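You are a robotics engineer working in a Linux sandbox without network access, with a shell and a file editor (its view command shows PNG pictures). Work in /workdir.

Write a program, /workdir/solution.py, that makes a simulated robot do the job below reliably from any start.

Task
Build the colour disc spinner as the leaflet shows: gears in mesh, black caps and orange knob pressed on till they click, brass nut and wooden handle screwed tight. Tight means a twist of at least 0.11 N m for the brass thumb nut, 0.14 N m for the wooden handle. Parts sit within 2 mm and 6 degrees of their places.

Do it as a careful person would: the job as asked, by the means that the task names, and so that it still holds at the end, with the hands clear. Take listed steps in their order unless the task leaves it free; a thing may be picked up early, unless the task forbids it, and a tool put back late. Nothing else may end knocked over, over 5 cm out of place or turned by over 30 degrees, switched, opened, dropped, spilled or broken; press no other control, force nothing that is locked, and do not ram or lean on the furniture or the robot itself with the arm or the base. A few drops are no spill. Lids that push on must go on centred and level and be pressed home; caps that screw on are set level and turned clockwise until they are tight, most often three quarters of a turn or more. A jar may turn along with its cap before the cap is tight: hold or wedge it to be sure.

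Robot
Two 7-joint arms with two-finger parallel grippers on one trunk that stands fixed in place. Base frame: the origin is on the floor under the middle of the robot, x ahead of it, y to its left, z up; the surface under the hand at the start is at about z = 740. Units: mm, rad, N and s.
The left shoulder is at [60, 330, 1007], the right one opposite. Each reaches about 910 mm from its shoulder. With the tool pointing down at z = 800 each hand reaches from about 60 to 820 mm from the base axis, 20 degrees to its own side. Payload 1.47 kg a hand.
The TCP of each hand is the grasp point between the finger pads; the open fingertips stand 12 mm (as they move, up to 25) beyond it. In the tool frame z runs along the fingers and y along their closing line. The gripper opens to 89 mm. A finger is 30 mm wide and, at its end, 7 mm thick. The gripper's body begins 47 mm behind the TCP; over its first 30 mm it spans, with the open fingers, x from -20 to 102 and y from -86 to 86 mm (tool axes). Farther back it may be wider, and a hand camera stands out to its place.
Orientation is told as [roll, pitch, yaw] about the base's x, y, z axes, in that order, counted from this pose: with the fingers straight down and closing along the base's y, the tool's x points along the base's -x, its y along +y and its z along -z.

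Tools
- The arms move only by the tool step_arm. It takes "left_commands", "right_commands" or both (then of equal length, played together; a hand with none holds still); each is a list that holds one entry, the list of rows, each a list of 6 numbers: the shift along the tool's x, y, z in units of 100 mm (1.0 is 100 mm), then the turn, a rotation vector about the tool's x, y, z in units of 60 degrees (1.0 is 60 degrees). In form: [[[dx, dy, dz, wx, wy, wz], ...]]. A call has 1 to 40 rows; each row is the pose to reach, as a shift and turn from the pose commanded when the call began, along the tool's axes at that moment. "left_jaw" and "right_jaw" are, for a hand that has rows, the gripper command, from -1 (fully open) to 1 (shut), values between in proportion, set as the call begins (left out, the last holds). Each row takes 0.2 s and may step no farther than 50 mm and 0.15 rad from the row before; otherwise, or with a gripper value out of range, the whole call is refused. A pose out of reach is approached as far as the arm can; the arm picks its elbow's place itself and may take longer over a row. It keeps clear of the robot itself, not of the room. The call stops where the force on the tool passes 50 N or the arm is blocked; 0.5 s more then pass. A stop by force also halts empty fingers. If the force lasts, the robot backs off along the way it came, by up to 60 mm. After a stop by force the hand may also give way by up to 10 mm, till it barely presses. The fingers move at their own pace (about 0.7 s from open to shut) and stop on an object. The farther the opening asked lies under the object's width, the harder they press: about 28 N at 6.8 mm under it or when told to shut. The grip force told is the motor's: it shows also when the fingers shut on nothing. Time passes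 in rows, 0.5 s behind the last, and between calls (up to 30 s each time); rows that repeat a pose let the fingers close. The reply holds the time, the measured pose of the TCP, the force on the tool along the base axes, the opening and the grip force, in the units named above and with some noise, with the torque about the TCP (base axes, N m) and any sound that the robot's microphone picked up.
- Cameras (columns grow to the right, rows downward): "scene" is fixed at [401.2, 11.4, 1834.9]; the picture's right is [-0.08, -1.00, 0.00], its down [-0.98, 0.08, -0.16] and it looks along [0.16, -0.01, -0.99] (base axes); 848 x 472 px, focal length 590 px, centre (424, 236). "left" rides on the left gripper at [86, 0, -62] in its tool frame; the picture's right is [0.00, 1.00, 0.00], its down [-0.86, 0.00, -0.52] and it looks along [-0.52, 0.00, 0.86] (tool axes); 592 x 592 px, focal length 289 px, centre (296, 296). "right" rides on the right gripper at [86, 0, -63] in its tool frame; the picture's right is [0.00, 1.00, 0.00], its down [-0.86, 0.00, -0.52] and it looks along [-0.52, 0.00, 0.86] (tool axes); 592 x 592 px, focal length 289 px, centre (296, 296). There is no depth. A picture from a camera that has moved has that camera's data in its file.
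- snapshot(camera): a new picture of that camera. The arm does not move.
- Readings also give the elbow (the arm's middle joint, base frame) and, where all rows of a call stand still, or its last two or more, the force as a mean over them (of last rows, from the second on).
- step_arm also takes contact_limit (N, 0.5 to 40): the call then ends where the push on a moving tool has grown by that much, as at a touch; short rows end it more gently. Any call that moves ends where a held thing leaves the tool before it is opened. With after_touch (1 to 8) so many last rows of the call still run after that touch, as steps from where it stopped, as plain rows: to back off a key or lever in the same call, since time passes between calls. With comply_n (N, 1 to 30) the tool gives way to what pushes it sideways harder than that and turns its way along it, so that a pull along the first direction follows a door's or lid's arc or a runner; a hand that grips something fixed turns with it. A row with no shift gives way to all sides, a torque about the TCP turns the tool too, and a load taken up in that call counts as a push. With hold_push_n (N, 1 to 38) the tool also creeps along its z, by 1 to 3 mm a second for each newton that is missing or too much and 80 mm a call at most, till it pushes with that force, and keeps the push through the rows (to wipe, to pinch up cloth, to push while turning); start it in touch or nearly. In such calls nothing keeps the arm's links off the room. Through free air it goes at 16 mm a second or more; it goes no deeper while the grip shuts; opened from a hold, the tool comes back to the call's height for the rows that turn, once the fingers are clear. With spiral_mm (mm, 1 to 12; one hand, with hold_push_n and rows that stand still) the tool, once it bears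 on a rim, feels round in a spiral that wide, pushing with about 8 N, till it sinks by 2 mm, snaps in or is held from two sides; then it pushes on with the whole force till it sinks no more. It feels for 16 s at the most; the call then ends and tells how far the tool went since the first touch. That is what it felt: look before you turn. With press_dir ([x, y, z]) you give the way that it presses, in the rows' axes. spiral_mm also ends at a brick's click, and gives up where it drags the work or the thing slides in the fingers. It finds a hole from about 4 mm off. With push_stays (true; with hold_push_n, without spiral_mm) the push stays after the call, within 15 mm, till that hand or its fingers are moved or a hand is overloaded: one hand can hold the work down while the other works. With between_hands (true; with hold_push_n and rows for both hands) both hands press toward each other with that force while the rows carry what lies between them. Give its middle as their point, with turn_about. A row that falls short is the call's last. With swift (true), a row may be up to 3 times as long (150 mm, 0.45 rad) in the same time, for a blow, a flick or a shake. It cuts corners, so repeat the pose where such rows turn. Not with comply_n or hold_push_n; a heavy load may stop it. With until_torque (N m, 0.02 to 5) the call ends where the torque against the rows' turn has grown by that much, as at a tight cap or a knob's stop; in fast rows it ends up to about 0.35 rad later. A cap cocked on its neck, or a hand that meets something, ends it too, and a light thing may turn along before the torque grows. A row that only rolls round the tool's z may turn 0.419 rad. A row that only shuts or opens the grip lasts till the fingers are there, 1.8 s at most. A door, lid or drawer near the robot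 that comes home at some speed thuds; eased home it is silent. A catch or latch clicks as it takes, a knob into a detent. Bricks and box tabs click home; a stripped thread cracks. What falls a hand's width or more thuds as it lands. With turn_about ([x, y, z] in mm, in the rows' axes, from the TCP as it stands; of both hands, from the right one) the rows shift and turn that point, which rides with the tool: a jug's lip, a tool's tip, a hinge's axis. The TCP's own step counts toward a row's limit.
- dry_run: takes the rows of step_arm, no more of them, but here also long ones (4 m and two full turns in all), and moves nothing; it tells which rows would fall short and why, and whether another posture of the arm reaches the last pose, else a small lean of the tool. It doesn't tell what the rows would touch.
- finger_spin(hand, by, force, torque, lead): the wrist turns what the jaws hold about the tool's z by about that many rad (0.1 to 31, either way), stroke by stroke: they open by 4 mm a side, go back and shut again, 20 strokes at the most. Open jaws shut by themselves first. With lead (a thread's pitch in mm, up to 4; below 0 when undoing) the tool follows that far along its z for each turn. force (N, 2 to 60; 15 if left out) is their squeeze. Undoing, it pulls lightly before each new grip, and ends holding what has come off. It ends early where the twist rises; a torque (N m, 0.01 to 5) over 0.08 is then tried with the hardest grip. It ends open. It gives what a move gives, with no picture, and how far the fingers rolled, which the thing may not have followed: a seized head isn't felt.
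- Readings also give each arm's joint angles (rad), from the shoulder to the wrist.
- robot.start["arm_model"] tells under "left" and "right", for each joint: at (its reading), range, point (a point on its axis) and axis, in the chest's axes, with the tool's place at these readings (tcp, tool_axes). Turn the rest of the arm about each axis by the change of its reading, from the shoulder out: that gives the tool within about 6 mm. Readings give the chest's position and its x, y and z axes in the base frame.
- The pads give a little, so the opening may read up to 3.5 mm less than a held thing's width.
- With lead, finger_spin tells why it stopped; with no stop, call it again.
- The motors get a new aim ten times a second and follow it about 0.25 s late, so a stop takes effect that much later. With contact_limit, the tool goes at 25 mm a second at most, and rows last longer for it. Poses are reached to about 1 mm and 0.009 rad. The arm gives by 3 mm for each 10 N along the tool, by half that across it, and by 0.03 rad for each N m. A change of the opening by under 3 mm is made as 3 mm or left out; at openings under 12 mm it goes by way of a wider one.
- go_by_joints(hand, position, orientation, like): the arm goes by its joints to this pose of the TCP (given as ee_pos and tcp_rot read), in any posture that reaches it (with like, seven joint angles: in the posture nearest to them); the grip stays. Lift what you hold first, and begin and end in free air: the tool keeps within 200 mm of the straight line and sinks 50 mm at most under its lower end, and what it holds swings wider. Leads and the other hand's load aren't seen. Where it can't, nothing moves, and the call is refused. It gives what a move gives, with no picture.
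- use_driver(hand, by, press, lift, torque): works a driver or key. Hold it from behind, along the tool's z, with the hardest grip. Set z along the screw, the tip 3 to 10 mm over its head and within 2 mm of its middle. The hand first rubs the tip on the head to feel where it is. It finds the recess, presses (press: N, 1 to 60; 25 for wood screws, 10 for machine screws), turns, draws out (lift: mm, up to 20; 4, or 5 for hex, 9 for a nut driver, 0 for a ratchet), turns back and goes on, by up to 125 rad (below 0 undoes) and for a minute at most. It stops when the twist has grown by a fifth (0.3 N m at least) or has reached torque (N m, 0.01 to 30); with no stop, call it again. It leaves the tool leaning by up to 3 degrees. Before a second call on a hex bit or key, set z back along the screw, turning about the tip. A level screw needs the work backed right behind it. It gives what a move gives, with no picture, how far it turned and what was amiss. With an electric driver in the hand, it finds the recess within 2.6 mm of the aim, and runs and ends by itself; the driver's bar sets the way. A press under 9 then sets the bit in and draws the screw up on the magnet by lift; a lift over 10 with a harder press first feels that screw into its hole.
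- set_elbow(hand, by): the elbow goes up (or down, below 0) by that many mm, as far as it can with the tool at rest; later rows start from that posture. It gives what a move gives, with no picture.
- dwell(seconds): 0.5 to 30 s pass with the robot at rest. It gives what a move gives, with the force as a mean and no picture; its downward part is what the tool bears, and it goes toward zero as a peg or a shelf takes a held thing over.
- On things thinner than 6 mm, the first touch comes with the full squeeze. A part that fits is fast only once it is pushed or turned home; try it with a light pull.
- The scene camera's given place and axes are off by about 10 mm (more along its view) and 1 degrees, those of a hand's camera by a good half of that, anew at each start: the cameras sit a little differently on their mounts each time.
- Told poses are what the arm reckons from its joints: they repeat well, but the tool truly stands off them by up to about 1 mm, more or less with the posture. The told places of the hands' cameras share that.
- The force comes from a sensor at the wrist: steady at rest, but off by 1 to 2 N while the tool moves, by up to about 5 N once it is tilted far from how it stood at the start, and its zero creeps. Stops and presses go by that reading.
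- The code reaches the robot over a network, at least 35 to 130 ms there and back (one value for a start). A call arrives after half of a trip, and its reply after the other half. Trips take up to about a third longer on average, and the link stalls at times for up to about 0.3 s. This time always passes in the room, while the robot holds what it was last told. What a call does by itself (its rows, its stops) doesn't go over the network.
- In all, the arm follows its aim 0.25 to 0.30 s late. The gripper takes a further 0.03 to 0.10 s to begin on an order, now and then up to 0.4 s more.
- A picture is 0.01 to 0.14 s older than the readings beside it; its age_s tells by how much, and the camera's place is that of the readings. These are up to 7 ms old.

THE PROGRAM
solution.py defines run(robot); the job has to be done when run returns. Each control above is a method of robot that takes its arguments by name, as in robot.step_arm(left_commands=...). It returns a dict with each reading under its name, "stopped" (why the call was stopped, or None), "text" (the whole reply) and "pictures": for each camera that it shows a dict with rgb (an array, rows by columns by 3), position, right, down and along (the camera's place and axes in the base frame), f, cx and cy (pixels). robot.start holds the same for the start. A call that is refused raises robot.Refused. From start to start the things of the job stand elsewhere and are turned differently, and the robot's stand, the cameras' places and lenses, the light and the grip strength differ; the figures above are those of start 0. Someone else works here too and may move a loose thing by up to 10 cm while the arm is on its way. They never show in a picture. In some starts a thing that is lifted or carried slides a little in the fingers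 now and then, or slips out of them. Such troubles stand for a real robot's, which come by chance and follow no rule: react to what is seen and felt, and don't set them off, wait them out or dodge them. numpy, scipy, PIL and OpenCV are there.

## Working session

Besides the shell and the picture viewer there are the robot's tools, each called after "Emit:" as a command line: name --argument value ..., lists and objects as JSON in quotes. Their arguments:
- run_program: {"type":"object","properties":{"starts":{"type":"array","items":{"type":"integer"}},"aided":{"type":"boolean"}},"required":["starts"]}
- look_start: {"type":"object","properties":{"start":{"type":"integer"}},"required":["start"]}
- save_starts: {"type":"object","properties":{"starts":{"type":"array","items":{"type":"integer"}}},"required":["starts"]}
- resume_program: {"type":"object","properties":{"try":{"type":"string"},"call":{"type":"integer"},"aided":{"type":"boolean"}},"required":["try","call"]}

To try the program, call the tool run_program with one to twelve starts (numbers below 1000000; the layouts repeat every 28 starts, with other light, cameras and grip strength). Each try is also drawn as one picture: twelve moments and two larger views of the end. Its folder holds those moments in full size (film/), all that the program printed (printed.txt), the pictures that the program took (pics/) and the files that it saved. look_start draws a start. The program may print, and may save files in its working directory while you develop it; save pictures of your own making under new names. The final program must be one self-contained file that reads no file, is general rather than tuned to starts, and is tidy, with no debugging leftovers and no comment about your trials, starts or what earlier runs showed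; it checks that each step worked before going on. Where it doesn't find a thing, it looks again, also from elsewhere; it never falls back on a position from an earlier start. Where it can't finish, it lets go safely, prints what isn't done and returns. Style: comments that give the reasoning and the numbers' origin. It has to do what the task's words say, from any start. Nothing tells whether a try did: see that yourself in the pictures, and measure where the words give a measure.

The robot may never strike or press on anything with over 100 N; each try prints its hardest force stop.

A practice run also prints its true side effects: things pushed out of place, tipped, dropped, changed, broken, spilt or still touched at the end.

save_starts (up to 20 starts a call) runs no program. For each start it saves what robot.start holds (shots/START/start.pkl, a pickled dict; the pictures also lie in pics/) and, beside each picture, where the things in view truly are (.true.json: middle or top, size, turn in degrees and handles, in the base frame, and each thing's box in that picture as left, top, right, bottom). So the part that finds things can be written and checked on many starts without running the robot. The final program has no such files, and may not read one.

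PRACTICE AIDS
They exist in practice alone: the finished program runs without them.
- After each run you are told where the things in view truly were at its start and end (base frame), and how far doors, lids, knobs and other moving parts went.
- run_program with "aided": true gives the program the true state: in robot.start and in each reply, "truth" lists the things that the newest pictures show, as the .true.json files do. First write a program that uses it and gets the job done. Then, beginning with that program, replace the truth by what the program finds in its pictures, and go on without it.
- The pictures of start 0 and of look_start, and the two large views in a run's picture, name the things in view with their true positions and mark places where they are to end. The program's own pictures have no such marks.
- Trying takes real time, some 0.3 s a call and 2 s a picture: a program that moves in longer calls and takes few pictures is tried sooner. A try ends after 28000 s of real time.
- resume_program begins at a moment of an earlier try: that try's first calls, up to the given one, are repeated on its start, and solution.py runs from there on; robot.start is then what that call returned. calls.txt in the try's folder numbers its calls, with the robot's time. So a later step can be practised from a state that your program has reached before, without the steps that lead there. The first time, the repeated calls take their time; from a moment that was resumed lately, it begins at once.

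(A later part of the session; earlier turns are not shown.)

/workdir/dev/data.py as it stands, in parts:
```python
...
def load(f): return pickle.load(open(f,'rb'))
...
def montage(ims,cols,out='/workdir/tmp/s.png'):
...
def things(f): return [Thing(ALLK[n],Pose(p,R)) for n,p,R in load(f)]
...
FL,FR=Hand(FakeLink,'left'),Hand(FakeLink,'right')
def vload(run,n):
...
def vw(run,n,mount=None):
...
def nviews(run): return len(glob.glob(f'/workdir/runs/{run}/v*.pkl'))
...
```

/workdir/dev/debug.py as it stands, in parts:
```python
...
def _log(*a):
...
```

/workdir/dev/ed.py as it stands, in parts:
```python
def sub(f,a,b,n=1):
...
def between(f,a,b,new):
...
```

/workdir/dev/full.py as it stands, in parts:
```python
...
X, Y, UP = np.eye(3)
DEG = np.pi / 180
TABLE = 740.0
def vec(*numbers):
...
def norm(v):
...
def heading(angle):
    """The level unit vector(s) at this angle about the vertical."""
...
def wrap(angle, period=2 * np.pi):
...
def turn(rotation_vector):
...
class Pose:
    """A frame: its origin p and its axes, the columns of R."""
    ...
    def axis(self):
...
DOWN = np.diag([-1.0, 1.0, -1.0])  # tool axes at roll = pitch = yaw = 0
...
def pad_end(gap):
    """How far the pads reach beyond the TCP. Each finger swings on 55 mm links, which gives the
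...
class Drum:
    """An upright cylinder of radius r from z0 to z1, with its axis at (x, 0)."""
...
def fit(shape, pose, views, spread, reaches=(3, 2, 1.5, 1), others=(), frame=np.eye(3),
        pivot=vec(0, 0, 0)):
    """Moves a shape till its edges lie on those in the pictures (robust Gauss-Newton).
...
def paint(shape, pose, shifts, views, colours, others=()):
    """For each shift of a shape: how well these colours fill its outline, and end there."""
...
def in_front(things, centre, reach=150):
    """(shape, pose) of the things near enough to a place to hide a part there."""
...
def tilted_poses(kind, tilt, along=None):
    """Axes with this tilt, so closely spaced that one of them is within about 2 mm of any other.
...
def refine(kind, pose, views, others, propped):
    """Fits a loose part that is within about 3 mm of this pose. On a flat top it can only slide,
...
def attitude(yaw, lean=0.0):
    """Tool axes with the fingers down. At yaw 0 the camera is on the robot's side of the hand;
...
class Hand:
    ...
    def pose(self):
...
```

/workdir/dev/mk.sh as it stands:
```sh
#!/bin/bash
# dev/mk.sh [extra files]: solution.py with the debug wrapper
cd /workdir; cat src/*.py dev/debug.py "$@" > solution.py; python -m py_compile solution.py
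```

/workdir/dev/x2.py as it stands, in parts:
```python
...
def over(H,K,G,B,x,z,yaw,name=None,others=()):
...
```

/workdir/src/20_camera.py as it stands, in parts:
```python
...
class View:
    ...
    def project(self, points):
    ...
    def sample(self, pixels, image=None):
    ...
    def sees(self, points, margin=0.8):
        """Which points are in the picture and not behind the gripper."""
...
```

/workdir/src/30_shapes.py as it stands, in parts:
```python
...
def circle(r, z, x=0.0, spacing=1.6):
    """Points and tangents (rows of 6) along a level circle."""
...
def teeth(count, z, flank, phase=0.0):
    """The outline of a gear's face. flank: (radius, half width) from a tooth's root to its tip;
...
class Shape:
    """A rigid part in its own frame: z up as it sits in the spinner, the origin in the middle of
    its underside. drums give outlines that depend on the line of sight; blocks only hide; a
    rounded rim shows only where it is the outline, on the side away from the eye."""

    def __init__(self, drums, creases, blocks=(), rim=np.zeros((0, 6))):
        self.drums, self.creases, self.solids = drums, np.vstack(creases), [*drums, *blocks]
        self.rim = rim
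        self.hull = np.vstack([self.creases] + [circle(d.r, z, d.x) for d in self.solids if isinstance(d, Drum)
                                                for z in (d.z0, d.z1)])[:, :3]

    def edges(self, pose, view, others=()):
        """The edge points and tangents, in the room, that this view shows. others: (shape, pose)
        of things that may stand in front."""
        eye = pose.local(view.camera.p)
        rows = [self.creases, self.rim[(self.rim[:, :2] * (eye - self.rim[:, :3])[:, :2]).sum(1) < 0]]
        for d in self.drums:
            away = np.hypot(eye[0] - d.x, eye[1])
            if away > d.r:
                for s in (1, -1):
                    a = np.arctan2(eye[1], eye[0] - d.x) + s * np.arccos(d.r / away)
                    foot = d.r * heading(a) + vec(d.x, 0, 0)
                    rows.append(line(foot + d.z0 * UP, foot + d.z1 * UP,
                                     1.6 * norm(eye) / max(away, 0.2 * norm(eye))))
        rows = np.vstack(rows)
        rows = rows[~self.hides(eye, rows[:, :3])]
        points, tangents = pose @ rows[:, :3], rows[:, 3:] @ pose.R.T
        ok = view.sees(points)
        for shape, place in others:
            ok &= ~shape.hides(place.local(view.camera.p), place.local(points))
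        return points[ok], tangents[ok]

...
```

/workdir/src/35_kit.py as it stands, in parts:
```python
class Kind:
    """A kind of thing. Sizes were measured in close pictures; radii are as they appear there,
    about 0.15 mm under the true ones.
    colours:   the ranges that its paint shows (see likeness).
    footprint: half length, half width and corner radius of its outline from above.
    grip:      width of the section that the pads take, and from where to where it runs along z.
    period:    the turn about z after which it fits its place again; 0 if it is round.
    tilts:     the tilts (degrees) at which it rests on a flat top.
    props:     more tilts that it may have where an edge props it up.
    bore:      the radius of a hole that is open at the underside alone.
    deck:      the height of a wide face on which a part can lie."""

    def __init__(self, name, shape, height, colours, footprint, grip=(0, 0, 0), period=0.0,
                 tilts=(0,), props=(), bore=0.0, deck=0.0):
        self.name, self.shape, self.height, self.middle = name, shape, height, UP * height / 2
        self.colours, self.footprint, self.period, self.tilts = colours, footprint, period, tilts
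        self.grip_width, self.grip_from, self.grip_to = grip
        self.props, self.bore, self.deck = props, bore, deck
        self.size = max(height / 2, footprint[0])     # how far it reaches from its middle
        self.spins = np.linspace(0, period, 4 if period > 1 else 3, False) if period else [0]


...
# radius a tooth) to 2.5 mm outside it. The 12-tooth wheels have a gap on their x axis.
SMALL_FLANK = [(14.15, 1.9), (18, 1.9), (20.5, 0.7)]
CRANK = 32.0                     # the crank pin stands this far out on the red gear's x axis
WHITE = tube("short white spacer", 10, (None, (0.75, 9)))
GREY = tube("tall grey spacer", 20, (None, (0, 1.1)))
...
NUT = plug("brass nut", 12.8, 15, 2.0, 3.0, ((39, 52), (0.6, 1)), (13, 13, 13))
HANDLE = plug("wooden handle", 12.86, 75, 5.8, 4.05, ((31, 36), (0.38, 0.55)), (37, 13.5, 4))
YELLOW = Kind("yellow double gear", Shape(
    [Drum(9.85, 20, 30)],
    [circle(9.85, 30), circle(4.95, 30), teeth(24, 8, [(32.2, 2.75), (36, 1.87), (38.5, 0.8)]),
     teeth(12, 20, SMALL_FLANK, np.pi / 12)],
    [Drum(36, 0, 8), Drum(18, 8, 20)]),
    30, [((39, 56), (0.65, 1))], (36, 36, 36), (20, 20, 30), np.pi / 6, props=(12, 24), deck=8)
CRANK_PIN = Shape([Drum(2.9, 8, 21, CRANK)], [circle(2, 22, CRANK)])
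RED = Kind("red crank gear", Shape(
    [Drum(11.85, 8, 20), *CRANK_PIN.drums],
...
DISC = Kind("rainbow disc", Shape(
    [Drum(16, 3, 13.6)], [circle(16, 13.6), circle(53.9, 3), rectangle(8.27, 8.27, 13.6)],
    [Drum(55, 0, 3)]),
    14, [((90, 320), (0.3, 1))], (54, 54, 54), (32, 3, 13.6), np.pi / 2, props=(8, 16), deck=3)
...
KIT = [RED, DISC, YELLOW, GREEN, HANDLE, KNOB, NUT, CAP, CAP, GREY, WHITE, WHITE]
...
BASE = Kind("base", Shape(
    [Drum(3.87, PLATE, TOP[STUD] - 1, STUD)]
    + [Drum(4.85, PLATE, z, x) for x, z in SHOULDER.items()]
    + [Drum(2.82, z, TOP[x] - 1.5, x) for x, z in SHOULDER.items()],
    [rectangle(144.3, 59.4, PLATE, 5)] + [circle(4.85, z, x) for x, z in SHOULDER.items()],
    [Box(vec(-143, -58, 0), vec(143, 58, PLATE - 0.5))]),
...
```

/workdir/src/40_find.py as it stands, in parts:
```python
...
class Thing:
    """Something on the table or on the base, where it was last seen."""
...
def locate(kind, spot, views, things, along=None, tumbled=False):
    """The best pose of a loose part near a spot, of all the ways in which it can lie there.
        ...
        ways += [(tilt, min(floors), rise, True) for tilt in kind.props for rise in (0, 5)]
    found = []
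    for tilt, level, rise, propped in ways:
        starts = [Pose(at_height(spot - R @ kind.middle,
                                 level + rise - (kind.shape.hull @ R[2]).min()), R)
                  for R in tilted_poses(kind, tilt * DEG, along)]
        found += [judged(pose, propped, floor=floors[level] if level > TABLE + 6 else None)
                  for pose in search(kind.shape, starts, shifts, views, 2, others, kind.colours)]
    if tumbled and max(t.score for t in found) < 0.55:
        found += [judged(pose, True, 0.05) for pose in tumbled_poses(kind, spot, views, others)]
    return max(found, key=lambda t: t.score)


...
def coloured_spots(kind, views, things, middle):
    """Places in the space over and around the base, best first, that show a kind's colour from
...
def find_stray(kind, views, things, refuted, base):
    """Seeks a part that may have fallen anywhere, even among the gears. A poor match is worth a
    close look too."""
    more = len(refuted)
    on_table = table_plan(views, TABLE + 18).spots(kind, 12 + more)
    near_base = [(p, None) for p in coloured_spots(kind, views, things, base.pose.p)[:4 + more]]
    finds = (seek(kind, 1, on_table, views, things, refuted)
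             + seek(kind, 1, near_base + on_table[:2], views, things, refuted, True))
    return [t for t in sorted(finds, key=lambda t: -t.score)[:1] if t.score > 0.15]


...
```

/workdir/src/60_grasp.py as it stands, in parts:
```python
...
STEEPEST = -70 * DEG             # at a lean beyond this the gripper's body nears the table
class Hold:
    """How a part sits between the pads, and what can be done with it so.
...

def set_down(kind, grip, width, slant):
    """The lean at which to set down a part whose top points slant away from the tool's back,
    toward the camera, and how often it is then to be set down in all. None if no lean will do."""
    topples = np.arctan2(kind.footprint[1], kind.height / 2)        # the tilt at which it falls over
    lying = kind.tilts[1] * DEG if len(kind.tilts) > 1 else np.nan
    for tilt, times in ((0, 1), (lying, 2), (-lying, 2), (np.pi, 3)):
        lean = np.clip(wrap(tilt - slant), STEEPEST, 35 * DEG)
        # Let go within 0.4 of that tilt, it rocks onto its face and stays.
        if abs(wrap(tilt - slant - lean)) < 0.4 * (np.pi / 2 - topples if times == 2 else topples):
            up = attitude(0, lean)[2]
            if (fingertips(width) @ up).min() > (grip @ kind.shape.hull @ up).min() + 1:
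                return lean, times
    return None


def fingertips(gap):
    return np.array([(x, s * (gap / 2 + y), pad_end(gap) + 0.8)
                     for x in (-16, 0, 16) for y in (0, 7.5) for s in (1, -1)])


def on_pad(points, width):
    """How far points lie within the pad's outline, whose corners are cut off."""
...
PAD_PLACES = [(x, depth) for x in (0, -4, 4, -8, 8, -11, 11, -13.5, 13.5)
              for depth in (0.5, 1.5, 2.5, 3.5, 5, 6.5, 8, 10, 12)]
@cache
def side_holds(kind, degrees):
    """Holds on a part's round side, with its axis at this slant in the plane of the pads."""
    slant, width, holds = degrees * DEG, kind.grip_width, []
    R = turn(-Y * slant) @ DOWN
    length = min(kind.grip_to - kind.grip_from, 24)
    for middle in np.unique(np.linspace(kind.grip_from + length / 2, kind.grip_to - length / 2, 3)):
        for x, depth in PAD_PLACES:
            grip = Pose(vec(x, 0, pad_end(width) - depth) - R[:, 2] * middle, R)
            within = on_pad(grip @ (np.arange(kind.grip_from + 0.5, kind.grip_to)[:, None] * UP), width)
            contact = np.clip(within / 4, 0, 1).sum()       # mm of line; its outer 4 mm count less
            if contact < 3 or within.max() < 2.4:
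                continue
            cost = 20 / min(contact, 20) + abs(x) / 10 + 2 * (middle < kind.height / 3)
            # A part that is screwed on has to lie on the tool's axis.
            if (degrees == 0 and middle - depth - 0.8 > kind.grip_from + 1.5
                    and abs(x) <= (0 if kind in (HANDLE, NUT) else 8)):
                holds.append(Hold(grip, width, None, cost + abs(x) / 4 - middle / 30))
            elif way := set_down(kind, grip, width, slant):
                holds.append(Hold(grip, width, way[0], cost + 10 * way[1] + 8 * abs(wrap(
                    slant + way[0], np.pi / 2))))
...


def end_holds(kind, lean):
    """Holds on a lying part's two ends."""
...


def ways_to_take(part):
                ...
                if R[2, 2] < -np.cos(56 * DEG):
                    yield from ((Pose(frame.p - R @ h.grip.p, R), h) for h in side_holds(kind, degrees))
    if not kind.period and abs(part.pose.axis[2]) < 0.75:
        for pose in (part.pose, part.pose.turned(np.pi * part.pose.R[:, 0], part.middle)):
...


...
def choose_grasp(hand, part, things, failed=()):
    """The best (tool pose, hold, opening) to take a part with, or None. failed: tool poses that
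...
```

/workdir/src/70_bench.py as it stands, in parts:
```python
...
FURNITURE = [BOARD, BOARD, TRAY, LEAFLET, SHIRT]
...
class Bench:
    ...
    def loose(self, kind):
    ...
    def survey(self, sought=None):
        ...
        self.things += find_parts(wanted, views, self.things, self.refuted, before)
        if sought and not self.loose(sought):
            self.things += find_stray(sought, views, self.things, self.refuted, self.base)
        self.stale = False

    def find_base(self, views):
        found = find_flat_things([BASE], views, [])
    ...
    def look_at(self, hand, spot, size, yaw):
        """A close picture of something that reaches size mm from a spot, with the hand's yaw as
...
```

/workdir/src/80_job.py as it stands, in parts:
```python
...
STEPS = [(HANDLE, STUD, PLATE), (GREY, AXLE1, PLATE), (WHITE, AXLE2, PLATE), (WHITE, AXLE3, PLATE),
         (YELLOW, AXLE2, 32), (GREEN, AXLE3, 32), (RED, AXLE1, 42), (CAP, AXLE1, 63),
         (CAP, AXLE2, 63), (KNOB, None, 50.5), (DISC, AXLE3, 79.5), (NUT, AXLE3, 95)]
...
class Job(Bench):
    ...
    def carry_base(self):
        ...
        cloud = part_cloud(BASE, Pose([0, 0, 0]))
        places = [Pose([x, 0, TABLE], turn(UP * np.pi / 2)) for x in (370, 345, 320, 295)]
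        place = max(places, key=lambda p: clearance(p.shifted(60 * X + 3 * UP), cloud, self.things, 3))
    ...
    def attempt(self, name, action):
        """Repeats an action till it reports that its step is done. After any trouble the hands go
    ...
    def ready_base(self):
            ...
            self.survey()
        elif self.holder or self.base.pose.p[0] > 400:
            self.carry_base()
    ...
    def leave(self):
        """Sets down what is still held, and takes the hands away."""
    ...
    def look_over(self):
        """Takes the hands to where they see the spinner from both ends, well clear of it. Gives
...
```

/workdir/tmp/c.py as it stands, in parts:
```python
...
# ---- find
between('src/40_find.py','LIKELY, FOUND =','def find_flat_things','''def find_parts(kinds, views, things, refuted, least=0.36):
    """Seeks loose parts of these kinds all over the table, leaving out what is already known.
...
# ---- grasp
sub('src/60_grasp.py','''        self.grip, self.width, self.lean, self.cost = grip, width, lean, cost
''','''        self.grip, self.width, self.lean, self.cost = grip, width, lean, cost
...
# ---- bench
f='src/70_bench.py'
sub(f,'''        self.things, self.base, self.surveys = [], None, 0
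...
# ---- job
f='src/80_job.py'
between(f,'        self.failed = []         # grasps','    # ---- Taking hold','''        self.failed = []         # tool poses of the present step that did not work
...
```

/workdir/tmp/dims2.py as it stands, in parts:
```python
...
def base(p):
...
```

View /workdir/tmp/s.png

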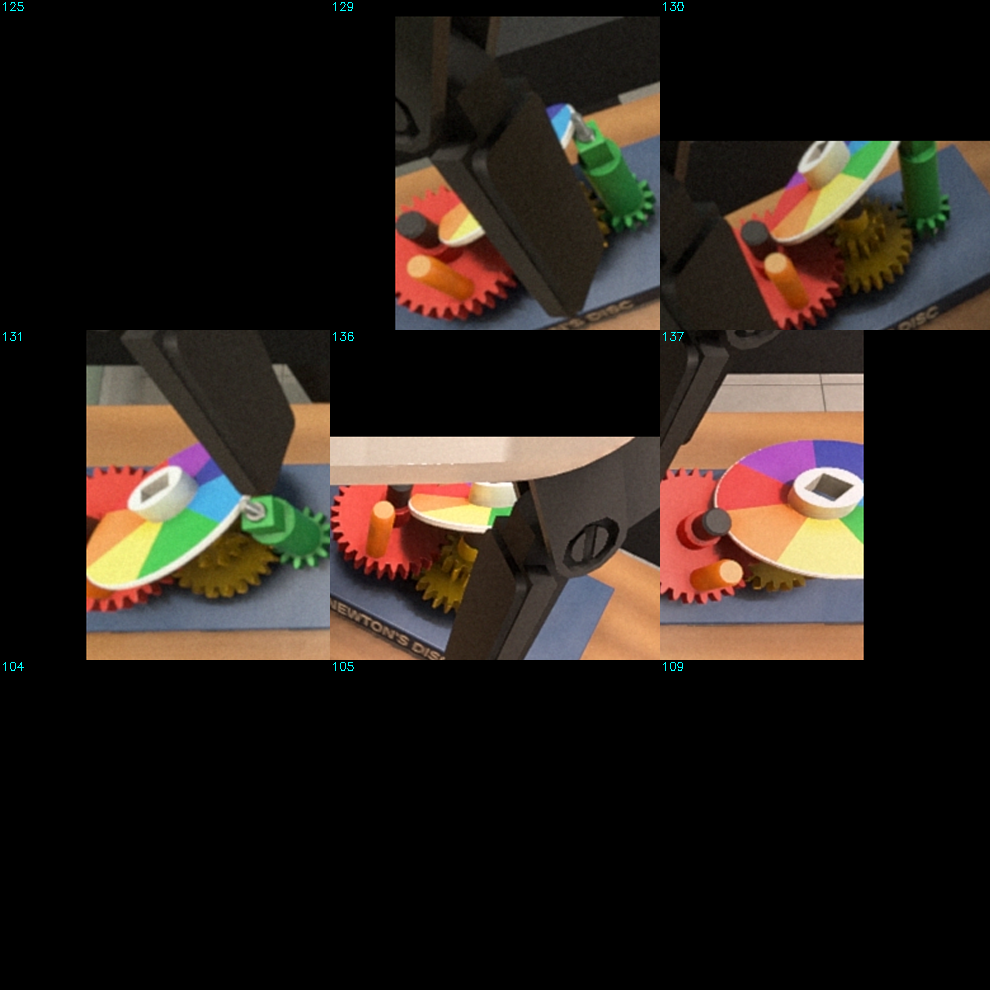

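```bash
cd /workdir; cat > tmp/e.py <<'E'
from ed import *
sub('30_shapes.py','''    rounded rim shows only where it is the outline, on the side away from the eye."""

    def __init__(self, drums, creases, blocks=(), rim=np.zeros((0, 6))):
        self.drums, self.creases, self.solids = drums, np.vstack(creases), [*drums, *blocks]
        self.rim = rim
        self.hull = np.vstack([self.creases] + [circle(d.r, z, d.x) for d in self.solids if isinstance(d, Drum)
                                                for z in (d.z0, d.z1)])[:, :3]
''','''    rounded rim shows only where it is the outline, on the side away from the eye; the underside's
    edges show only from below."""

    def __init__(self, drums, creases, blocks=(), rim=np.zeros((0, 6)), underside=()):
        self.drums, self.creases, self.solids = drums, np.vstack(creases), [*drums, *blocks]
        self.rim, self.underside = rim, underside
        ends = [circle(d.r, z, d.x) for d in self.solids if isinstance(d, Drum)
                for z in (d.z0, d.z1)]
        self.hull = np.vstack([self.creases, *ends])[:, :3]
''')
sub('30_shapes.py','''        rows = [self.creases, self.rim[(self.rim[:, :2] * (eye - self.rim[:, :3])[:, :2]).sum(1) < 0]]
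''','''        far_side = (self.rim[:, :2] * (eye[:2] - self.rim[:, :2])).sum(1) < 0
        rows = [self.creases, self.rim[far_side], *(self.underside if eye[2] < 0 else ())]
''')
sub('35_kit.py','''SMALL_FLANK = [(14.15, 1.9), (18, 1.9), (20.5, 0.7)]
''','''SMALL_FLANK = [(14.15, 1.9), (18, 1.9), (20.5, 0.7)]
LARGE_FLANK = [(32.2, 2.75), (36, 1.87), (38.5, 0.8)]
''')
between('35_kit.py','YELLOW = Kind(','CRANK_PIN =','''YELLOW = Kind("yellow double gear", Shape(
    [Drum(9.85, 20, 30)],
    [circle(9.85, 30), circle(4.95, 30), teeth(24, 8, LARGE_FLANK),
     teeth(12, 20, SMALL_FLANK, np.pi / 12)],
    [Drum(36, 0, 8), Drum(18, 8, 20)], underside=[circle(4.95, 0), teeth(24, 0, LARGE_FLANK)]),
    30, [((39, 56), (0.65, 1))], (36, 36, 36), (20, 20, 30), np.pi / 6, (0, 142, 180), (12, 24),
    deck=8, wheel=(77, 0, 8))
''')
sub('35_kit.py','''    deck:      the height of a wide face on which a part can lie."""''','''    deck:      the height of a wide face on which a part can lie.
    wheel:     a second section like grip, by which it can be turned over."""''')
sub('35_kit.py','bore=0.0, deck=0.0):','bore=0.0, deck=0.0, wheel=None):')
sub('35_kit.py','''        self.props, self.bore, self.deck = props, bore, deck
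''','''        self.props, self.bore, self.deck = props, bore, deck
        self.sections = [grip, wheel] if wheel else [grip]
''')
between('60_grasp.py','def set_down(','def fingertips','''def set_down(kind, grip, width, slant):
    """The lean at which to set down a part whose top points slant away from the tool's back,
    toward the camera, and the cost of that. None if no lean will do."""
    topples = np.arctan2(kind.footprint[1], kind.height / 2)        # the tilt at which it falls over
    lying = kind.tilts[1] * DEG if len(kind.tilts) > 1 else np.nan
    share = 0.6 if kind.deck else 0.4    # let go within this share of that, it settles on its face
    for tilt, times in ((0, 1), (lying, 2), (-lying, 2), (np.pi, 3)):
        lean = np.clip(wrap(tilt - slant), STEEPEST, 35 * DEG)
        askew, up = abs(wrap(tilt - slant - lean)), attitude(0, lean)[2]
        if (askew < share * (np.pi / 2 - topples if times == 2 else topples)
                and (fingertips(width) @ up).min() > (grip @ kind.shape.hull @ up).min() + 1):
            return lean, 10 * times + 8 * askew
    return None


''')
between('60_grasp.py','''@cache
def side_holds''','def end_holds','''@cache
def side_holds(kind, section, degrees):
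    """Holds on a round section of a part, with its axis at this slant in the plane of the pads."""
    (width, low, high), slant, holds = section, degrees * DEG, []
    R, length = turn(-Y * slant) @ DOWN, min(high - low, 24)
    for middle in np.unique(np.linspace(low + length / 2, high - length / 2, 3)):
        for x, depth in PAD_PLACES:
            grip = Pose(vec(x, 0, pad_end(width) - depth) - R[:, 2] * middle, R)
            within = on_pad(grip @ (np.arange(low + 0.5, high)[:, None] * UP), width)
            contact = np.clip(within / 4, 0, 1).sum()       # mm of line; its outer 4 mm count less
            if contact < 3 or within.max() < 2.4:
                continue
            cost = 20 / min(contact, 20) + abs(x) / 10 + 2 * (middle < kind.height / 3)
            # A part that is screwed on has to lie on the tool's axis.
            if (degrees == 0 and middle - depth - 0.8 > kind.grip_from + 1.5
                    and abs(x) <= (0 if kind in (HANDLE, NUT) else 8)):
                holds.append(Hold(grip, width, None, cost + abs(x) / 4 - middle / 30))
            elif way := set_down(kind, grip, width, slant):
                holds.append(Hold(grip, width, way[0], cost + way[1]))
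    return holds


''')
sub('60_grasp.py','''                    yield from ((Pose(frame.p - R @ h.grip.p, R), h) for h in side_holds(kind, degrees))
''','''                    yield from ((Pose(frame.p - R @ h.grip.p, R), h) for section in kind.sections
                                for h in side_holds(kind, section, degrees))
''')
sub('40_find.py','    if tumbled and max(t.score for t in found) < 0.55:','    if tumbled:')
sub('40_find.py','''    near_base = [(p, None) for p in coloured_spots(kind, views, things, base.pose.p)[:4 + more]]
''','''    mark = WHITE if kind is DISC else kind            # the disc has the colours of all around it
    near_base = [(p, None) for p in coloured_spots(mark, views, things, base.pose.p)[:4 + more]]
''')
sub('70_bench.py','''        if sought and not self.loose(sought):
''','''        if sought and not self.loose(sought):
            views += self.look_round()
''')
sub('70_bench.py','''    def find_base(self''','''    def look_round(self):
        """Pictures of the base from six sides, from well above all that may lie on it."""
        views = []
        for hand, (yaw, aside) in product(self.hands, ((-90, 70), (-150, 0), (30, 0))):
            with suppress(NoWay):
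                spot = self.base.pose.p + vec(0, aside * hand.side, 50)
                views.append(self.look_at(hand, spot, 100, yaw * DEG * hand.side))
        return views

    def find_base(self''')
sub('80_job.py','for x in (370, 345, 320, 295)]','for x in (400, 385, 370, 345, 320, 295)]')
sub('80_job.py','self.base.pose.p[0] > 400','self.base.pose.p[0] > 430')
E
dev/py tmp/e.py
cat > dev/x_resume.py <<'E'

# ======== DEV ONLY: takes up the state of an earlier try ========
def run(robot):
    S = pickle.load(open('/workdir/tmp/state.pkl', 'rb'))
    kinds = {k.name: k for k in KIT + FURNITURE + [BASE]}
    job = Job(robot)
    for n, p, R, m, pr in S['things']:
        t = Thing(kinds[n], Pose(p, R), 0.6, pr); t.mounted = m; job.things.append(t)
    job.base = job.things[0] if job.things[0].kind is BASE else next(t for t in job.things if t.kind is BASE)
    for h in job.hands: h.mount, h.gains = Pose(*S[h.name][0]), S[h.name][1]
    job.surveys = S.get('surveys', 1)
    done = len(job.mounted)
    try:
        for step in STEPS[done:done + S['steps']]:
            job.attempt(step[0].name, partial(job.advance, *step))
        job.leave(); print('unseen', [p.kind.name for p in job.look_over()])
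    except Trouble as e: print('Stopped', e)
    except Exception: _log(traceback.format_exc()); raise
E
cat > dev/state.py <<'E'
from data import *
run,call,steps=sys.argv[1],int(sys.argv[2]),int(sys.argv[3])
S=dict(steps=steps)
for n in range(nviews(run)):
    d=vload(run,n); S[d['hand']]=(d['mount'],d['gains']); S['things']=d['things']
    if d['call']>call: break
print(n,[(t[0],t[3]) for t in S['things']]); pickle.dump(S,open('/workdir/tmp/state.pkl','wb'))
E
cat > tmp/tb.py <<'E'
from data import *
run='024_start12'
for n in range(nviews(run)):
    d=vload(run,n)
    if d['ctx']=='inspect' and d['call']>379: print(n,d['call'],end='; ')
for ns in ((126,127),(129,130),(144,145)):
    V=[vw(run,n) for n in ns]; v=V[-1]
    T=[t for t in v.things if t.kind is not YELLOW]; p=[t for t in v.things if t.kind is YELLOW][0]
    for tb in (0,1):
        f=locate(YELLOW,p.middle,V,T,tumbled=tb); print(p.middle,f.middle,round(f.pose.tilt/DEG),round(f.score,2),f.propped)
t=time.time();g=choose_grasp(FL,f,T+[f]); print(g and (g[0].p,g[0].axis,g[1].cost,g[1].lean/DEG,g[1].grip.p,g[1].grip.axis,g[2]),time.time()-t)
for az in range(0,360,45):
    R=turn(heading(az*DEG+np.pi/2)*142*DEG); P=Pose([370,260,TABLE-(YELLOW.shape.hull@R[2]).min()],R); f=Thing(YELLOW,P)
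    g=choose_grasp(FL,f,T+[f]); print(az,g and (g[0].p,g[0].axis,g[1].cost,g[1].lean/DEG,g[1].grip.p,g[1].grip.axis,g[2]))
E
dev/py tmp/tb.py
```

```text
126 383; 127 385; 129 396; 130 398; 144 431; 145 433; 147 442; 148 444; 162 476; 163 478; 177 508; 178 510; [461.65  60.47 773.98] [457.02  55.93 755.14] 180 0.85 False
[461.65  60.47 773.98] [457.02  55.93 755.14] 180 0.85 False
[457.07  55.93 777.26] [457.06  55.75 755.2 ] 180 0.84 False
[457.07  55.93 777.26] [457.06  55.75 755.2 ] 180 0.84 False
[456.17  55.95 762.53] [457.12  55.72 755.24] 180 0.83 False
[456.17  55.95 762.53] [457.12  55.72 755.24] 180 0.83 False
(array([457.14,  55.73, 773.86]), array([-0., -0., -1.]), np.float64(24.5), np.float64(-38.0), array([-0.  ,  0.  ,  3.62]), array([0., 0., 1.]), 88.8) 2.5366201400756836
0 (array([378.85, 260.  , 775.04]), array([-0.6,  0. , -0.8]), np.float64(19.386921905584124), np.float64(-70.0), array([-3.86,  0.  ,  9.59]), array([0.97, 0.  , 0.26]), 88.8)
45 (array([376.26, 266.26, 775.03]), array([-0.43, -0.43, -0.8 ]), np.float64(19.386921905584124), np.float64(-70.0), array([-3.86,  0.  ,  9.59]), array([0.97, 0.  , 0.26]), 88.8)
90 (array([370.  , 268.85, 775.01]), array([-0. , -0.6, -0.8]), np.float64(19.386921905584124), np.float64(-70.0), array([-3.86,  0.  ,  9.59]), array([0.97, 0.  , 0.26]), 88.8)
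135 (array([363.74, 266.26, 775.03]), array([ 0.43, -0.43, -0.8 ]), np.float64(19.386921905584124), np.float64(-70.0), array([-3.86,  0.  ,  9.59]), array([0.97, 0.  , 0.26]), 88.8)
180 (array([361.15, 260.  , 775.04]), array([ 0.6, -0. , -0.8]), np.float64(19.386921905584124), np.float64(-70.0), array([-3.86,  0.  ,  9.59]), array([0.97, 0.  , 0.26]), 88.8)
225 (array([363.74, 253.74, 775.03]), array([ 0.43,  0.43, -0.8 ]), np.float64(19.386921905584124), np.float64(-70.0), array([-3.86,  0.  ,  9.59]), array([0.97, 0.  , 0.26]), 88.8)
270 (array([370.  , 259.49, 778.51]), array([ 0.  ,  0.53, -0.85]), np.float64(20.907831465947755), np.float64(-70.0), array([4.24, 0.  , 7.75]), array([0.94, 0.  , 0.34]), 88.8)
315 (array([376.26, 253.74, 775.03]), array([-0.43,  0.43, -0.8 ]), np.float64(19.386921905584124), np.float64(-70.0), array([-3.86,  0.  ,  9.59]), array([0.97, 0.  , 0.26]), 88.8)
```

```bash
cd /workdir; dev/py dev/state.py 024_start12 351 1; sed -n 349,354p runs/024_start12/calls.txt | cut -c1-150; dev/mk.sh dev/x_resume.py
```

```text
113 [('base', False), ('wooden handle', True), ('tall grey spacer', True), ('short white spacer', True), ('board', False), ('board', False), ('tray', False), ('leaflet', False), ('shirt', False), ('red crank gear', False), ('rainbow disc', False), ('green pinion', False), ('orange knob', False), ('brass nut', False), ('black cap', False), ('black cap', False), ('short white spacer', True)]
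349 730.3 s step_arm
350 731.9 s step_arm
351 732.0 s snapshot
352 735.4 s step_arm
353 735.5 s snapshot
354 737.3 s step_arm
```

Emit:
resume_program --try "024_start12" --call 351 --aided true

```text
start 12: the program ran to its end; ended at 927 s after 87 calls; force stops 0; side effects: none; picture: runs/025_start12/film.png
truly, at the start (base frame, mm): spinner base middle [593.0, -2.0, 793.0], turned 158.0 degrees; short white spacer middle [571.0, 159.0, 750.0], turned 2.0 degrees; short white spacer middle [611.0, 364.0, 761.0], turned -172.0 degrees; tall grey spacer middle [525.0, 264.0, 766.0], turned 20.0 degrees; yellow double gear middle [680.0, 228.0, 771.0], turned -90.0 degrees; green pinion middle [542.0, 399.0, 787.0], turned -122.0 degrees; red crank gear middle [734.0, 368.0, 767.0], turned 13.0 degrees; rainbow disc middle [697.0, -266.0, 763.0], turned -173.0 degrees; black axle cap middle [638.0, -117.0, 749.0], turned -179.0 degrees; black axle cap middle [600.0, -251.0, 763.0], turned -116.0 degrees; orange crank knob middle [716.0, -181.0, 764.0], turned -171.0 degrees; brass thumb nut middle [621.0, -376.0, 763.0], turned -50.0 degrees; wooden handle middle [698.0, -396.0, 769.0], turned 127.0 degrees; gear parts board middle [630.0, 288.0, 748.0], turned -90.0 degrees; disc parts board middle [630.0, -288.0, 748.0], turned -90.0 degrees; orange t-shirt middle [645.0, 555.0, 746.0], its own corners (two of the hem, then the upper outer ends) [[811.0, 679.0, 742.0], [478.0, 679.0, 742.0], [576.0, 576.0, 745.0], [713.0, 572.0, 745.0]], the middle of its top edge [645.0, 655.0, 746.0], 49% lying open
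truly, at the end (base frame, mm): spinner base middle [368.0, -2.0, 793.0], turned 90.0 degrees; short white spacer middle [369.0, 81.0, 767.0], turned 87.0 degrees; tall grey spacer middle [368.0, -36.0, 772.0], turned -24.0 degrees; yellow double gear middle [368.0, 27.0, 787.0], turned -155.0 degrees; green pinion middle [542.0, 399.0, 787.0], turned -122.0 degrees; red crank gear middle [734.0, 368.0, 767.0], turned 13.0 degrees; rainbow disc middle [697.0, -266.0, 763.0], turned -173.0 degrees; black axle cap middle [638.0, -117.0, 749.0], turned -179.0 degrees; black axle cap middle [600.0, -251.0, 763.0], turned -116.0 degrees; orange crank knob middle [716.0, -181.0, 764.0], turned -171.0 degrees; brass thumb nut middle [621.0, -376.0, 763.0], turned -50.0 degrees; wooden handle middle [367.0, -124.0, 800.0], turned -126.0 degrees; gear parts board middle [630.0, 288.0, 748.0], turned -90.0 degrees; disc parts board middle [630.0, -288.0, 748.0], turned -90.0 degrees; blue cloth middle [611.0, -508.0, 766.0], its own corners [[733.0, -505.0, 745.0], [626.0, -545.0, 745.0], [490.0, -535.0, 764.0], [623.0, -515.0, 792.0]], 20% lying open; grey tray middle [635.0, -535.0, 752.0], turned -180.0 degrees
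unseen []
```

```bash
cd /workdir; W=200 dev/lg 025_start12 | grep -v "^        " | head -50;  dev/py dev/state.py 024_start11 467 2
```

```text
[ 732.0 #0] attempt =========== yellow double gear
[ 732.0 #0] survey 
[ 764.0 #28]   -> survey 
[ 764.0 #28] inspect yellow double gear [456.24  56.09 754.51] tilt 180 az 160 yaw 161.1 s=0.79
[ 801.6 #34]   -> inspect yellow double gear [457.11  55.88 755.13] tilt 180 az -110 yaw 161.1 s=0.84| true d=[ 0.11 -0.12  0.13] tilt 180 yaw -49.0 foot 740.0 cpu 6.9
[ 801.6 #34] take left [457.12  55.9  773.75] off-vertical 0 grip [-0.    0.    3.62] slant [0. 0. 1.] lean -38 cost 24.5 gap 88.8
[ 822.0 #40] stage {}
[ 834.3 #44] inspect yellow double gear [370.   259.82 757.4 ] tilt 142 az -100 yaw 39.8 s=0.84
[ 841.9 #48]   -> inspect yellow double gear [370.75 258.8  757.98] tilt 143 az -108 yaw -65.7 s=0.79| true d=[-0.25 -0.2  -0.02] tilt 143 yaw -168.0 foot 713.0 cpu 0.8
[ 841.9 #48] take left [372.3  263.54 776.6 ] off-vertical 33 grip [0.24 0.   7.75] slant [0.94 0.   0.34] lean -70 cost 20.5 gap 88.8
[ 857.9 #55] stage {}
[ 868.3 #59] inspect yellow double gear [370.01 259.77 775.98] tilt 40 az -100 yaw 36.3 s=0.79
[ 876.9 #63]   -> inspect yellow double gear [369.92 265.64 755.18] tilt 0 az 60 yaw 13.2 s=0.84| true d=[-0.08 -0.36  0.18] tilt 0 yaw 133.0 foot 740.0 cpu 0.8
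[ 876.9 #63] take left [369.95 265.7  786.99] off-vertical 0 grip [ 0.    0.   46.82] slant [ 0.  0. -1.] lean None cost 2.8 gap 34
[ 892.1 #70] aim_at yaw 132 grip [ 0.06 -0.   46.82] [ 0. -0.] -133.2 pin [367.47  26.67 812.4 ]
[ 898.0 #72]   -> aim_at grip [ 0.33 -0.   47.14] [0.11 0.02] -132.9 pin [367.34  27.22 812.26] base yaw 89.71| true d=[-0.07 -0.37 -0.24] tilt 0 yaw -155.0 foot 856.0 cpu 0.3
[ 901.0 #74] slide_on to 772.0
[ 909.2 #77]   -> slide_on underside [367.99  27.08 771.96] above -0.0 cpu 0.0
[ 911.2 #79] confirm fast True
[ 912.7 #81]   -> refit_mounted yellow double gear d=[-0.03  0.03  0.17] yaw 85.0->84.8 s=0.85 | true d=[-0.19  0.28 -0.39] tilt 0 yaw -155.0 foot 772.0 cpu 0.1
125 [('base', False), ('wooden handle', True), ('tall grey spacer', True), ('short white spacer', True), ('short white spacer', True), ('yellow double gear', True), ('green pinion', True), ('board', False), ('board', False), ('tray', False), ('leaflet', False), ('shirt', False), ('brass nut', False), ('red crank gear', True), ('black cap', True), ('black cap', True), ('orange knob', True)]
```

Emit:
resume_program --try "024_start11" --call 467 --aided true

```text
start 11: the program ran to its end; ended at 1819 s after 256 calls; force stops 0; side effects: none; picture: runs/026_start11/film.png
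truly, at the start (base frame, mm): spinner base middle [650.0, 42.0, 793.0], turned -168.0 degrees; short white spacer middle [651.0, 313.0, 761.0], turned -87.0 degrees; short white spacer middle [549.0, 190.0, 745.0], turned 10.0 degrees; tall grey spacer middle [707.0, 358.0, 766.0], turned 160.0 degrees; yellow double gear middle [713.0, 216.0, 771.0], turned 17.0 degrees; green pinion middle [531.0, 402.0, 756.0], turned -98.0 degrees; red crank gear middle [786.0, 333.0, 767.0], turned 160.0 degrees; rainbow disc middle [615.0, -166.0, 762.0], turned -59.0 degrees; black axle cap middle [723.0, -417.0, 747.0], turned 83.0 degrees; black axle cap middle [836.0, -243.0, 749.0], turned -172.0 degrees; orange crank knob middle [728.0, -340.0, 764.0], turned -18.0 degrees; brass thumb nut middle [619.0, -314.0, 763.0], turned 116.0 degrees; wooden handle middle [493.0, -378.0, 753.0], turned 48.0 degrees; disc parts board middle [678.0, -277.0, 748.0], turned -83.0 degrees
truly, at the end (base frame, mm): spinner base middle [367.0, -4.0, 793.0], turned 91.0 degrees; short white spacer middle [366.0, 78.0, 767.0], turned -75.0 degrees; yellow double gear middle [367.0, 24.0, 787.0], turned 55.0 degrees; green pinion middle [366.0, 78.0, 803.0], turned -16.0 degrees; red crank gear middle [368.0, -39.0, 793.0], turned 178.0 degrees; rainbow disc middle [366.0, 78.0, 827.0], turned -106.0 degrees; black axle cap middle [368.0, -39.0, 810.0], turned -25.0 degrees; black axle cap middle [367.0, 24.0, 810.0], turned -42.0 degrees; orange crank knob middle [400.0, -40.0, 805.0], turned 141.0 degrees; brass thumb nut middle [366.0, 78.0, 843.0], turned -164.0 degrees; wooden handle middle [369.0, -126.0, 800.0], turned 109.0 degrees; disc parts board middle [678.0, -277.0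, 748.0], turned -83.0 degrees; gear parts board middle [694.0, 282.0, 748.0], turned -97.0 degrees; blue cloth middle [661.0, -509.0, 766.0], its own corners [[783.0, -505.0, 745.0], [675.0, -545.0, 745.0], [540.0, -535.0, 764.0], [673.0, -515.0, 792.0]], 20% lying open; grey tray middle [685.0, -535.0, 752.0], turned 180.0 degrees
rainbow disc: it isn't at [330.  53. 786.]
rainbow disc: it isn't at [339.  52. 800.]
rainbow disc: the fingers shut to 0 mm instead of 32 mm
rainbow disc: it isn't at [382. 101. 781.]
unseen []
```

```bash
cd /workdir; W=220 dev/lg 026_start11 | grep -v "^        " | head -50; cat > tmp/a.py <<'E'
from data import *
run='026_start11'
print([(n,vload(run,n)['ctx'][:1]) for n in range(60)])
ims=[]
for n in range(13,21):
    v=vw(run,n); ims.append(cv2.resize(v.raw,(330,330),interpolation=cv2.INTER_AREA))
montage(ims,4)
E
dev/py tmp/a.py
```

```text
[1012.2 #0] attempt =========== rainbow disc
[1012.2 #0] survey 
[1119.4 #50]   -> survey 
[1119.4 #50] inspect rainbow disc [329.79  52.51 786.37] tilt 123 az -5 yaw 109.0 s=0.33 propped
[1166.7 #57]   !! inspect it isn't at [330.  53. 786.]
[1166.7 #57] survey 
[1289.4 #106]   -> survey 
[1289.4 #106] inspect rainbow disc [339.13  51.72 800.03] tilt 127 az 73 yaw -26.3 s=0.33 propped
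[1337.7 #113]   !! inspect it isn't at [339.  52. 800.]
[1337.7 #113] survey 
[1451.9 #161]   -> survey 
[1451.9 #161] inspect rainbow disc [379.78  91.51 768.47] tilt 0 az -93 yaw -1.8 s=0.17
[1496.1 #167]   -> inspect rainbow disc [381.58 100.87 781.23] tilt 7 az 57 yaw -4.6 s=0.33 propped| true d=[ 27.58  78.87 -40.77] tilt 30 yaw -54.0 foot 788.0 cpu 5.5
[1496.1 #167] take left [383.1  103.24 803.71] off-vertical 7 grip [ 0.    0.   29.66] slant [ 0.  0. -1.] lean None cost 2.9 gap 46
[1515.6 #174]   !! take the fingers shut to 0 mm instead of 32 mm
[1517.5 #175] inspect rainbow disc [381.58 100.87 781.23] tilt 7 az 57 yaw -4.6 s=0.33 propped
[1524.9 #179]   !! inspect it isn't at [382. 101. 781.]
[1524.9 #179] survey 
[1563.7 #207]   -> survey 
[1563.7 #207] inspect rainbow disc [451.31  57.92 764.99] tilt 21 az 20 yaw 42.0 s=0.48 propped
[1589.9 #213]   -> inspect rainbow disc [452.5   58.94 766.98] tilt 22 az 17 yaw 42.6 s=0.40 propped| true d=[0.5  1.94 0.98] tilt 21 yaw -51.0 foot 734.0 cpu 4.1
[1589.9 #213] take left [460.58  61.38 788.01] off-vertical 22 grip [ 0.    0.   29.66] slant [ 0.  0. -1.] lean None cost 2.9 gap 46
[1605.3 #219] aim_at yaw 144 grip [ 0.32  0.   29.74] [-0. -0.] -27.2 pin [367.18  77.8  845.19]
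[1607.9 #221]   -> refit_mounted green pinion d=[-0.31 -0.11  0.01] yaw 122.2->163.8 s=0.38 | true d=[ 0.55  0.38 -0.84] tilt 0 yaw -20.0 foot 772.0 cpu 0.1
[1607.9 #221]   -> aim_at grip [ 0.81  0.1  30.21] [-0.09 -0.88] -25.9 pin [367.55  78.38 845.16] base yaw 90.05| true d=[0.08 0.82 0.19] tilt 1 yaw -59.0 foot 858.0 cpu 0.3
[1611.8 #223] slide_on to 819.5
[1615.1 #224]   -> slide_on underside [367.09  78.33 820.49] above 1.0 cpu 0.0
[1617.2 #226] confirm fast True
[1618.2 #228]   -> refit_mounted rainbow disc d=[-0.21  0.26  0.36] yaw -15.9->-15.8 s=0.83 | true d=[-0.41  0.76 -0.79] tilt 0 yaw -107.0 foot 820.0 cpu 0.2
[1618.2 #228] attempt =========== brass nut
[1618.2 #228] inspect brass nut [ 617.14 -314.13  762.96] tilt 0 az -84 yaw -0.0 s=0.61
[1629.3 #233]   -> inspect brass nut [ 618.33 -313.76  763.58] tilt 0 az -28 yaw -0.0 s=0.70| true d=[-0.67  0.24  0.58] tilt 0 yaw 116.0 foot 756.0 cpu 0.3
[1629.3 #233] take right [ 618.41 -313.8   783.25] off-vertical 0 grip [ 0.    0.   27.17] slant [ 0.  0. -1.] lean None cost 2.3 gap 40
[1638.0 #239] aim_at yaw 228 grip [-0.09  0.   26.92] [0. 0.] 180.0 pin [366.59  78.76 845.71]
[1642.2 #241]   -> aim_at grip [ 0.19  0.   27.22] [ 0.01 -0.  ] 180.0 pin [366.46  77.34 845.88] base yaw 90.39| true d=[ 0.03  0.29 -0.22] tilt 0 yaw -166.0 foot 859.0 cpu 0.2
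[1644.3 #243] slide_on to 835.0
[1646.0 #244]   -> slide_on underside [366.63  78.01 841.08] above 6.1 cpu 0.0
[1802.6 #249] confirm fast True
[1803.7 #251]   -> refit_mounted brass nut d=[-0.09  0.11 -0.77] yaw -131.6->-131.6 s=0.55 | true d=[-0.37 -0.78 -0.55] tilt 0 yaw -164.0 foot 835.0 cpu 0.0
[(0, 's'), (1, 's'), (2, 's'), (3, 's'), (4, 's'), (5, 's'), (6, 's'), (7, 's'), (8, 's'), (9, 's'), (10, 's'), (11, 's'), (12, 's'), (13, 's'), (14, 's'), (15, 's'), (16, 's'), (17, 's'), (18, 's'), (19, 'i'), (20, 'i'), (21, 's'), (22, 's'), (23, 's'), (24, 's'), (25, 's'), (26, 's'), (27, 's'), (28, 's'), (29, 's'), (30, 's'), (31, 's'), (32, 's'), (33, 's'), (34, 's'), (35, 's'), (36, 's'), (37, 's'), (38, 's'), (39, 's'), (40, 'i'), (41, 'i'), (42, 's'), (43, 's'), (44, 's'), (45, 's'), (46, 's'), (47, 's'), (48, 's'), (49, 's'), (50, 's'), (51, 's'), (52, 's'), (53, 's'), (54, 's'), (55, 's'), (56, 's'), (57, 's'), (58, 's'), (59, 's')]
```

View /workdir/tmp/s.png

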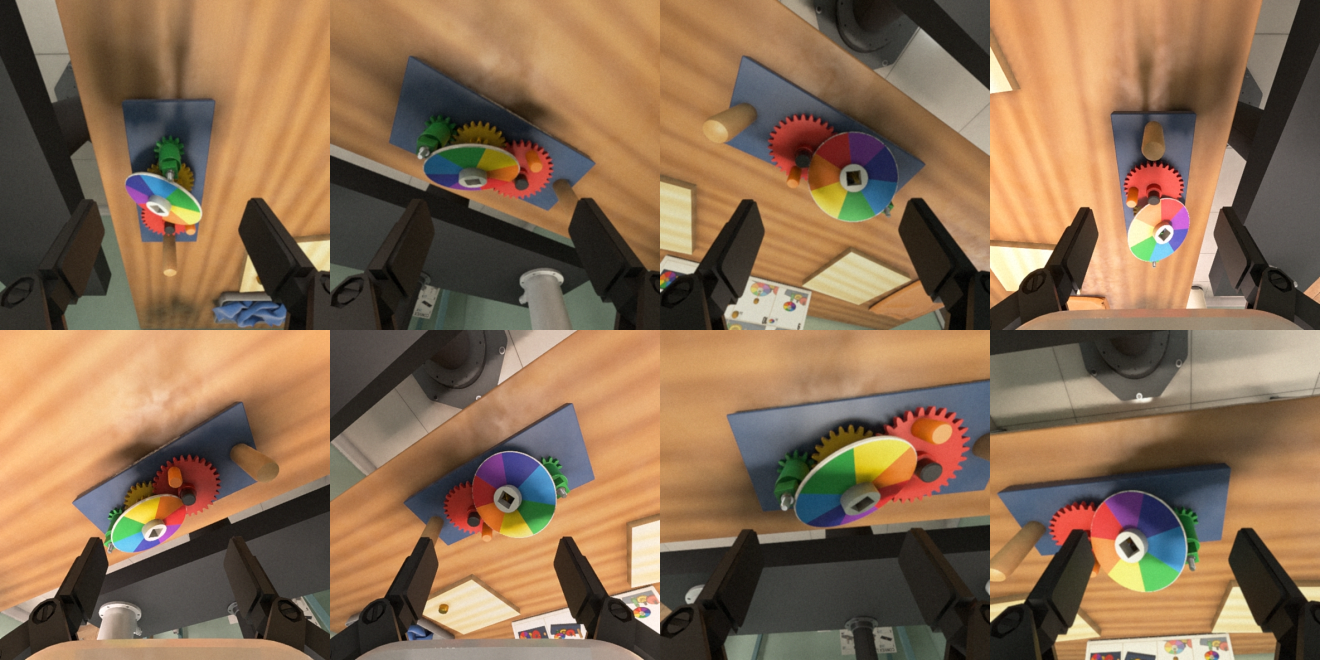

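```bash
cd /workdir; sed -n 175,205p src/20_camera.py; cat > tmp/tb.py <<'E'
from data import *
run='026_start11'
V=[vw(run,n) for n in range(0,19)]; v=V[-1]
T=[t for t in v.things if t.kind is not DISC]; base=T[0]
print(coloured_spots(WHITE,V,T,base.pose.p)[:4])
spot=vec(354,22,822)
vs=sorted((v for v in V if v.sees(spot[None],-5)[0]),key=lambda v:norm(v.camera.p-spot))
print([(V.index(v),round(norm(v.camera.p-spot))) for v in vs])
O=in_front(T,spot,84)
best=max((refine(DISC,Pose(spot-R@DISC.middle,R),V[13:],O,True) for R in tilted_poses(DISC,30*DEG)[::5]),key=lambda t:t.score)
P=best.pose; print(P.p,P.tilt/DEG,best.score,fit(DISC.shape,P,V[13:],np.ones(6),others=O).score,paint(DISC.shape,P,np.zeros((1,3)),V[13:],DISC.colours,O))
for v in V[13:19]:
    pts=P@(40*heading(np.arange(0,360,26)*DEG)+3*UP)
    hsv=cv2.cvtColor(v.sample(v.project(np.r_[pts,[base.pose@vec(120,40,22),base.pose@vec(-100,-45,22),base.pose@vec(-100,45,22),vec(480,0,740)]]))[None]/255,cv2.COLOR_RGB2HSV)[0]
    print(' '.join(f'{h:3.0f}/{s*100:2.0f}' for h,s,_ in hsv))
E
dev/py tmp/tb.py
```

```text
    gx, gy = (cv2.Sobel(image, cv2.CV_32F, *d, scale=1 / 8).reshape(*image.shape[:2], -1)
              for d in ((1, 0), (0, 1)))
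    a, b = (gx * gx - gy * gy).mean(2), 2 * (gx * gy).mean(2)
    power, square = np.hypot(a, b) + 1e-6, np.ones((3, 3), np.uint8)
    ridge = clearness(np.sqrt(power)) * (power > 0.6 * cv2.dilate(power, square))
    maps = np.empty((*ridge.shape, 8), np.float32)
    for k, (cos, sin, _) in enumerate(np.float32(heading(np.arange(8) * np.pi / 4))):
        aligned = ridge * np.maximum((a * cos + b * sin) / power, 0) ** 2
        maps[..., k] = cv2.GaussianBlur(cv2.dilate(aligned, square), (0, 0), 0.8)
    maps -= 0.7 * maps.mean(-1, keepdims=True)
    return maps


def likeness(rgb, colours):
    """1 for pixels within one of these colour ranges, falling to 0 beyond them. A range is one of
    hue (degrees) and saturation or, with None for the hue, one of greys, by their brightness
    relative to the picture's median."""
    hue, saturation, value = cv2.split(cv2.cvtColor(np.float32(rgb), cv2.COLOR_RGB2HSV))

    def within(x, bounds, fade):
        return np.clip(1 - np.maximum(bounds[0] - x, x - bounds[1]) / fade, 0, 1)

    return np.float32(np.max([
        within(wrap(hue - np.mean(hues), 360) + np.mean(hues), hues, 6) * within(saturation, span, 0.2)
        if hues else within(saturation, (0, 0.1), 0.35) * within(value / np.median(value), span, 0.3)
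        for hues, span in colours], 0))


def white_balance(pictures):
    """Gains that undo a camera's colour cast: they give the table top, which fills most of these
    pictures, the ratio of red, green and blue that it has on average over many cameras."""
[[359.61  28.54 830.58]
 [239.61  72.54 746.58]
 [343.61  20.54 818.58]
 [267.61 200.54 802.58]]
[(14, 190), (15, 194), (18, 195), (13, 219), (17, 223), (16, 277), (5, 291)]
[356.88  23.8  816.49] 29.51726943134582 0.4736581309147936 0.737285650448069 [0.28]
130/62 205/73 208/72 231/60 237/61 278/60 282/60 352/64 337/13  16/27  28/56  50/44  59/43 106/55 215/45  25/79 228/32  26/54
132/66 200/75 207/76 222/65 237/60 276/59 294/ 7   2/32 360/74  22/80  26/84  49/91  52/90 133/66 220/37 223/36 223/36  24/34
128/50 205/64 210/70 234/60 237/63 276/61 279/58   1/73   1/73  25/82  25/83  51/85  51/74 126/48 223/28 220/36 223/26  27/56
131/52 193/53 203/55 236/52 238/55 282/56 283/57 349/53 356/52  31/38  35/30  80/11  85/11 126/46 236/25 223/28 227/25  26/49
132/60 183/57 202/59 222/58 239/57 281/53 282/60 355/67 359/73  23/79  26/83  52/91  54/69 129/58 133/60 220/40 222/32  27/27
130/63 206/75 209/69 235/55 238/55 279/59 278/62 358/73 360/72  25/82  25/81  52/93  52/84 129/56 223/30 221/39 219/43  53/67
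```

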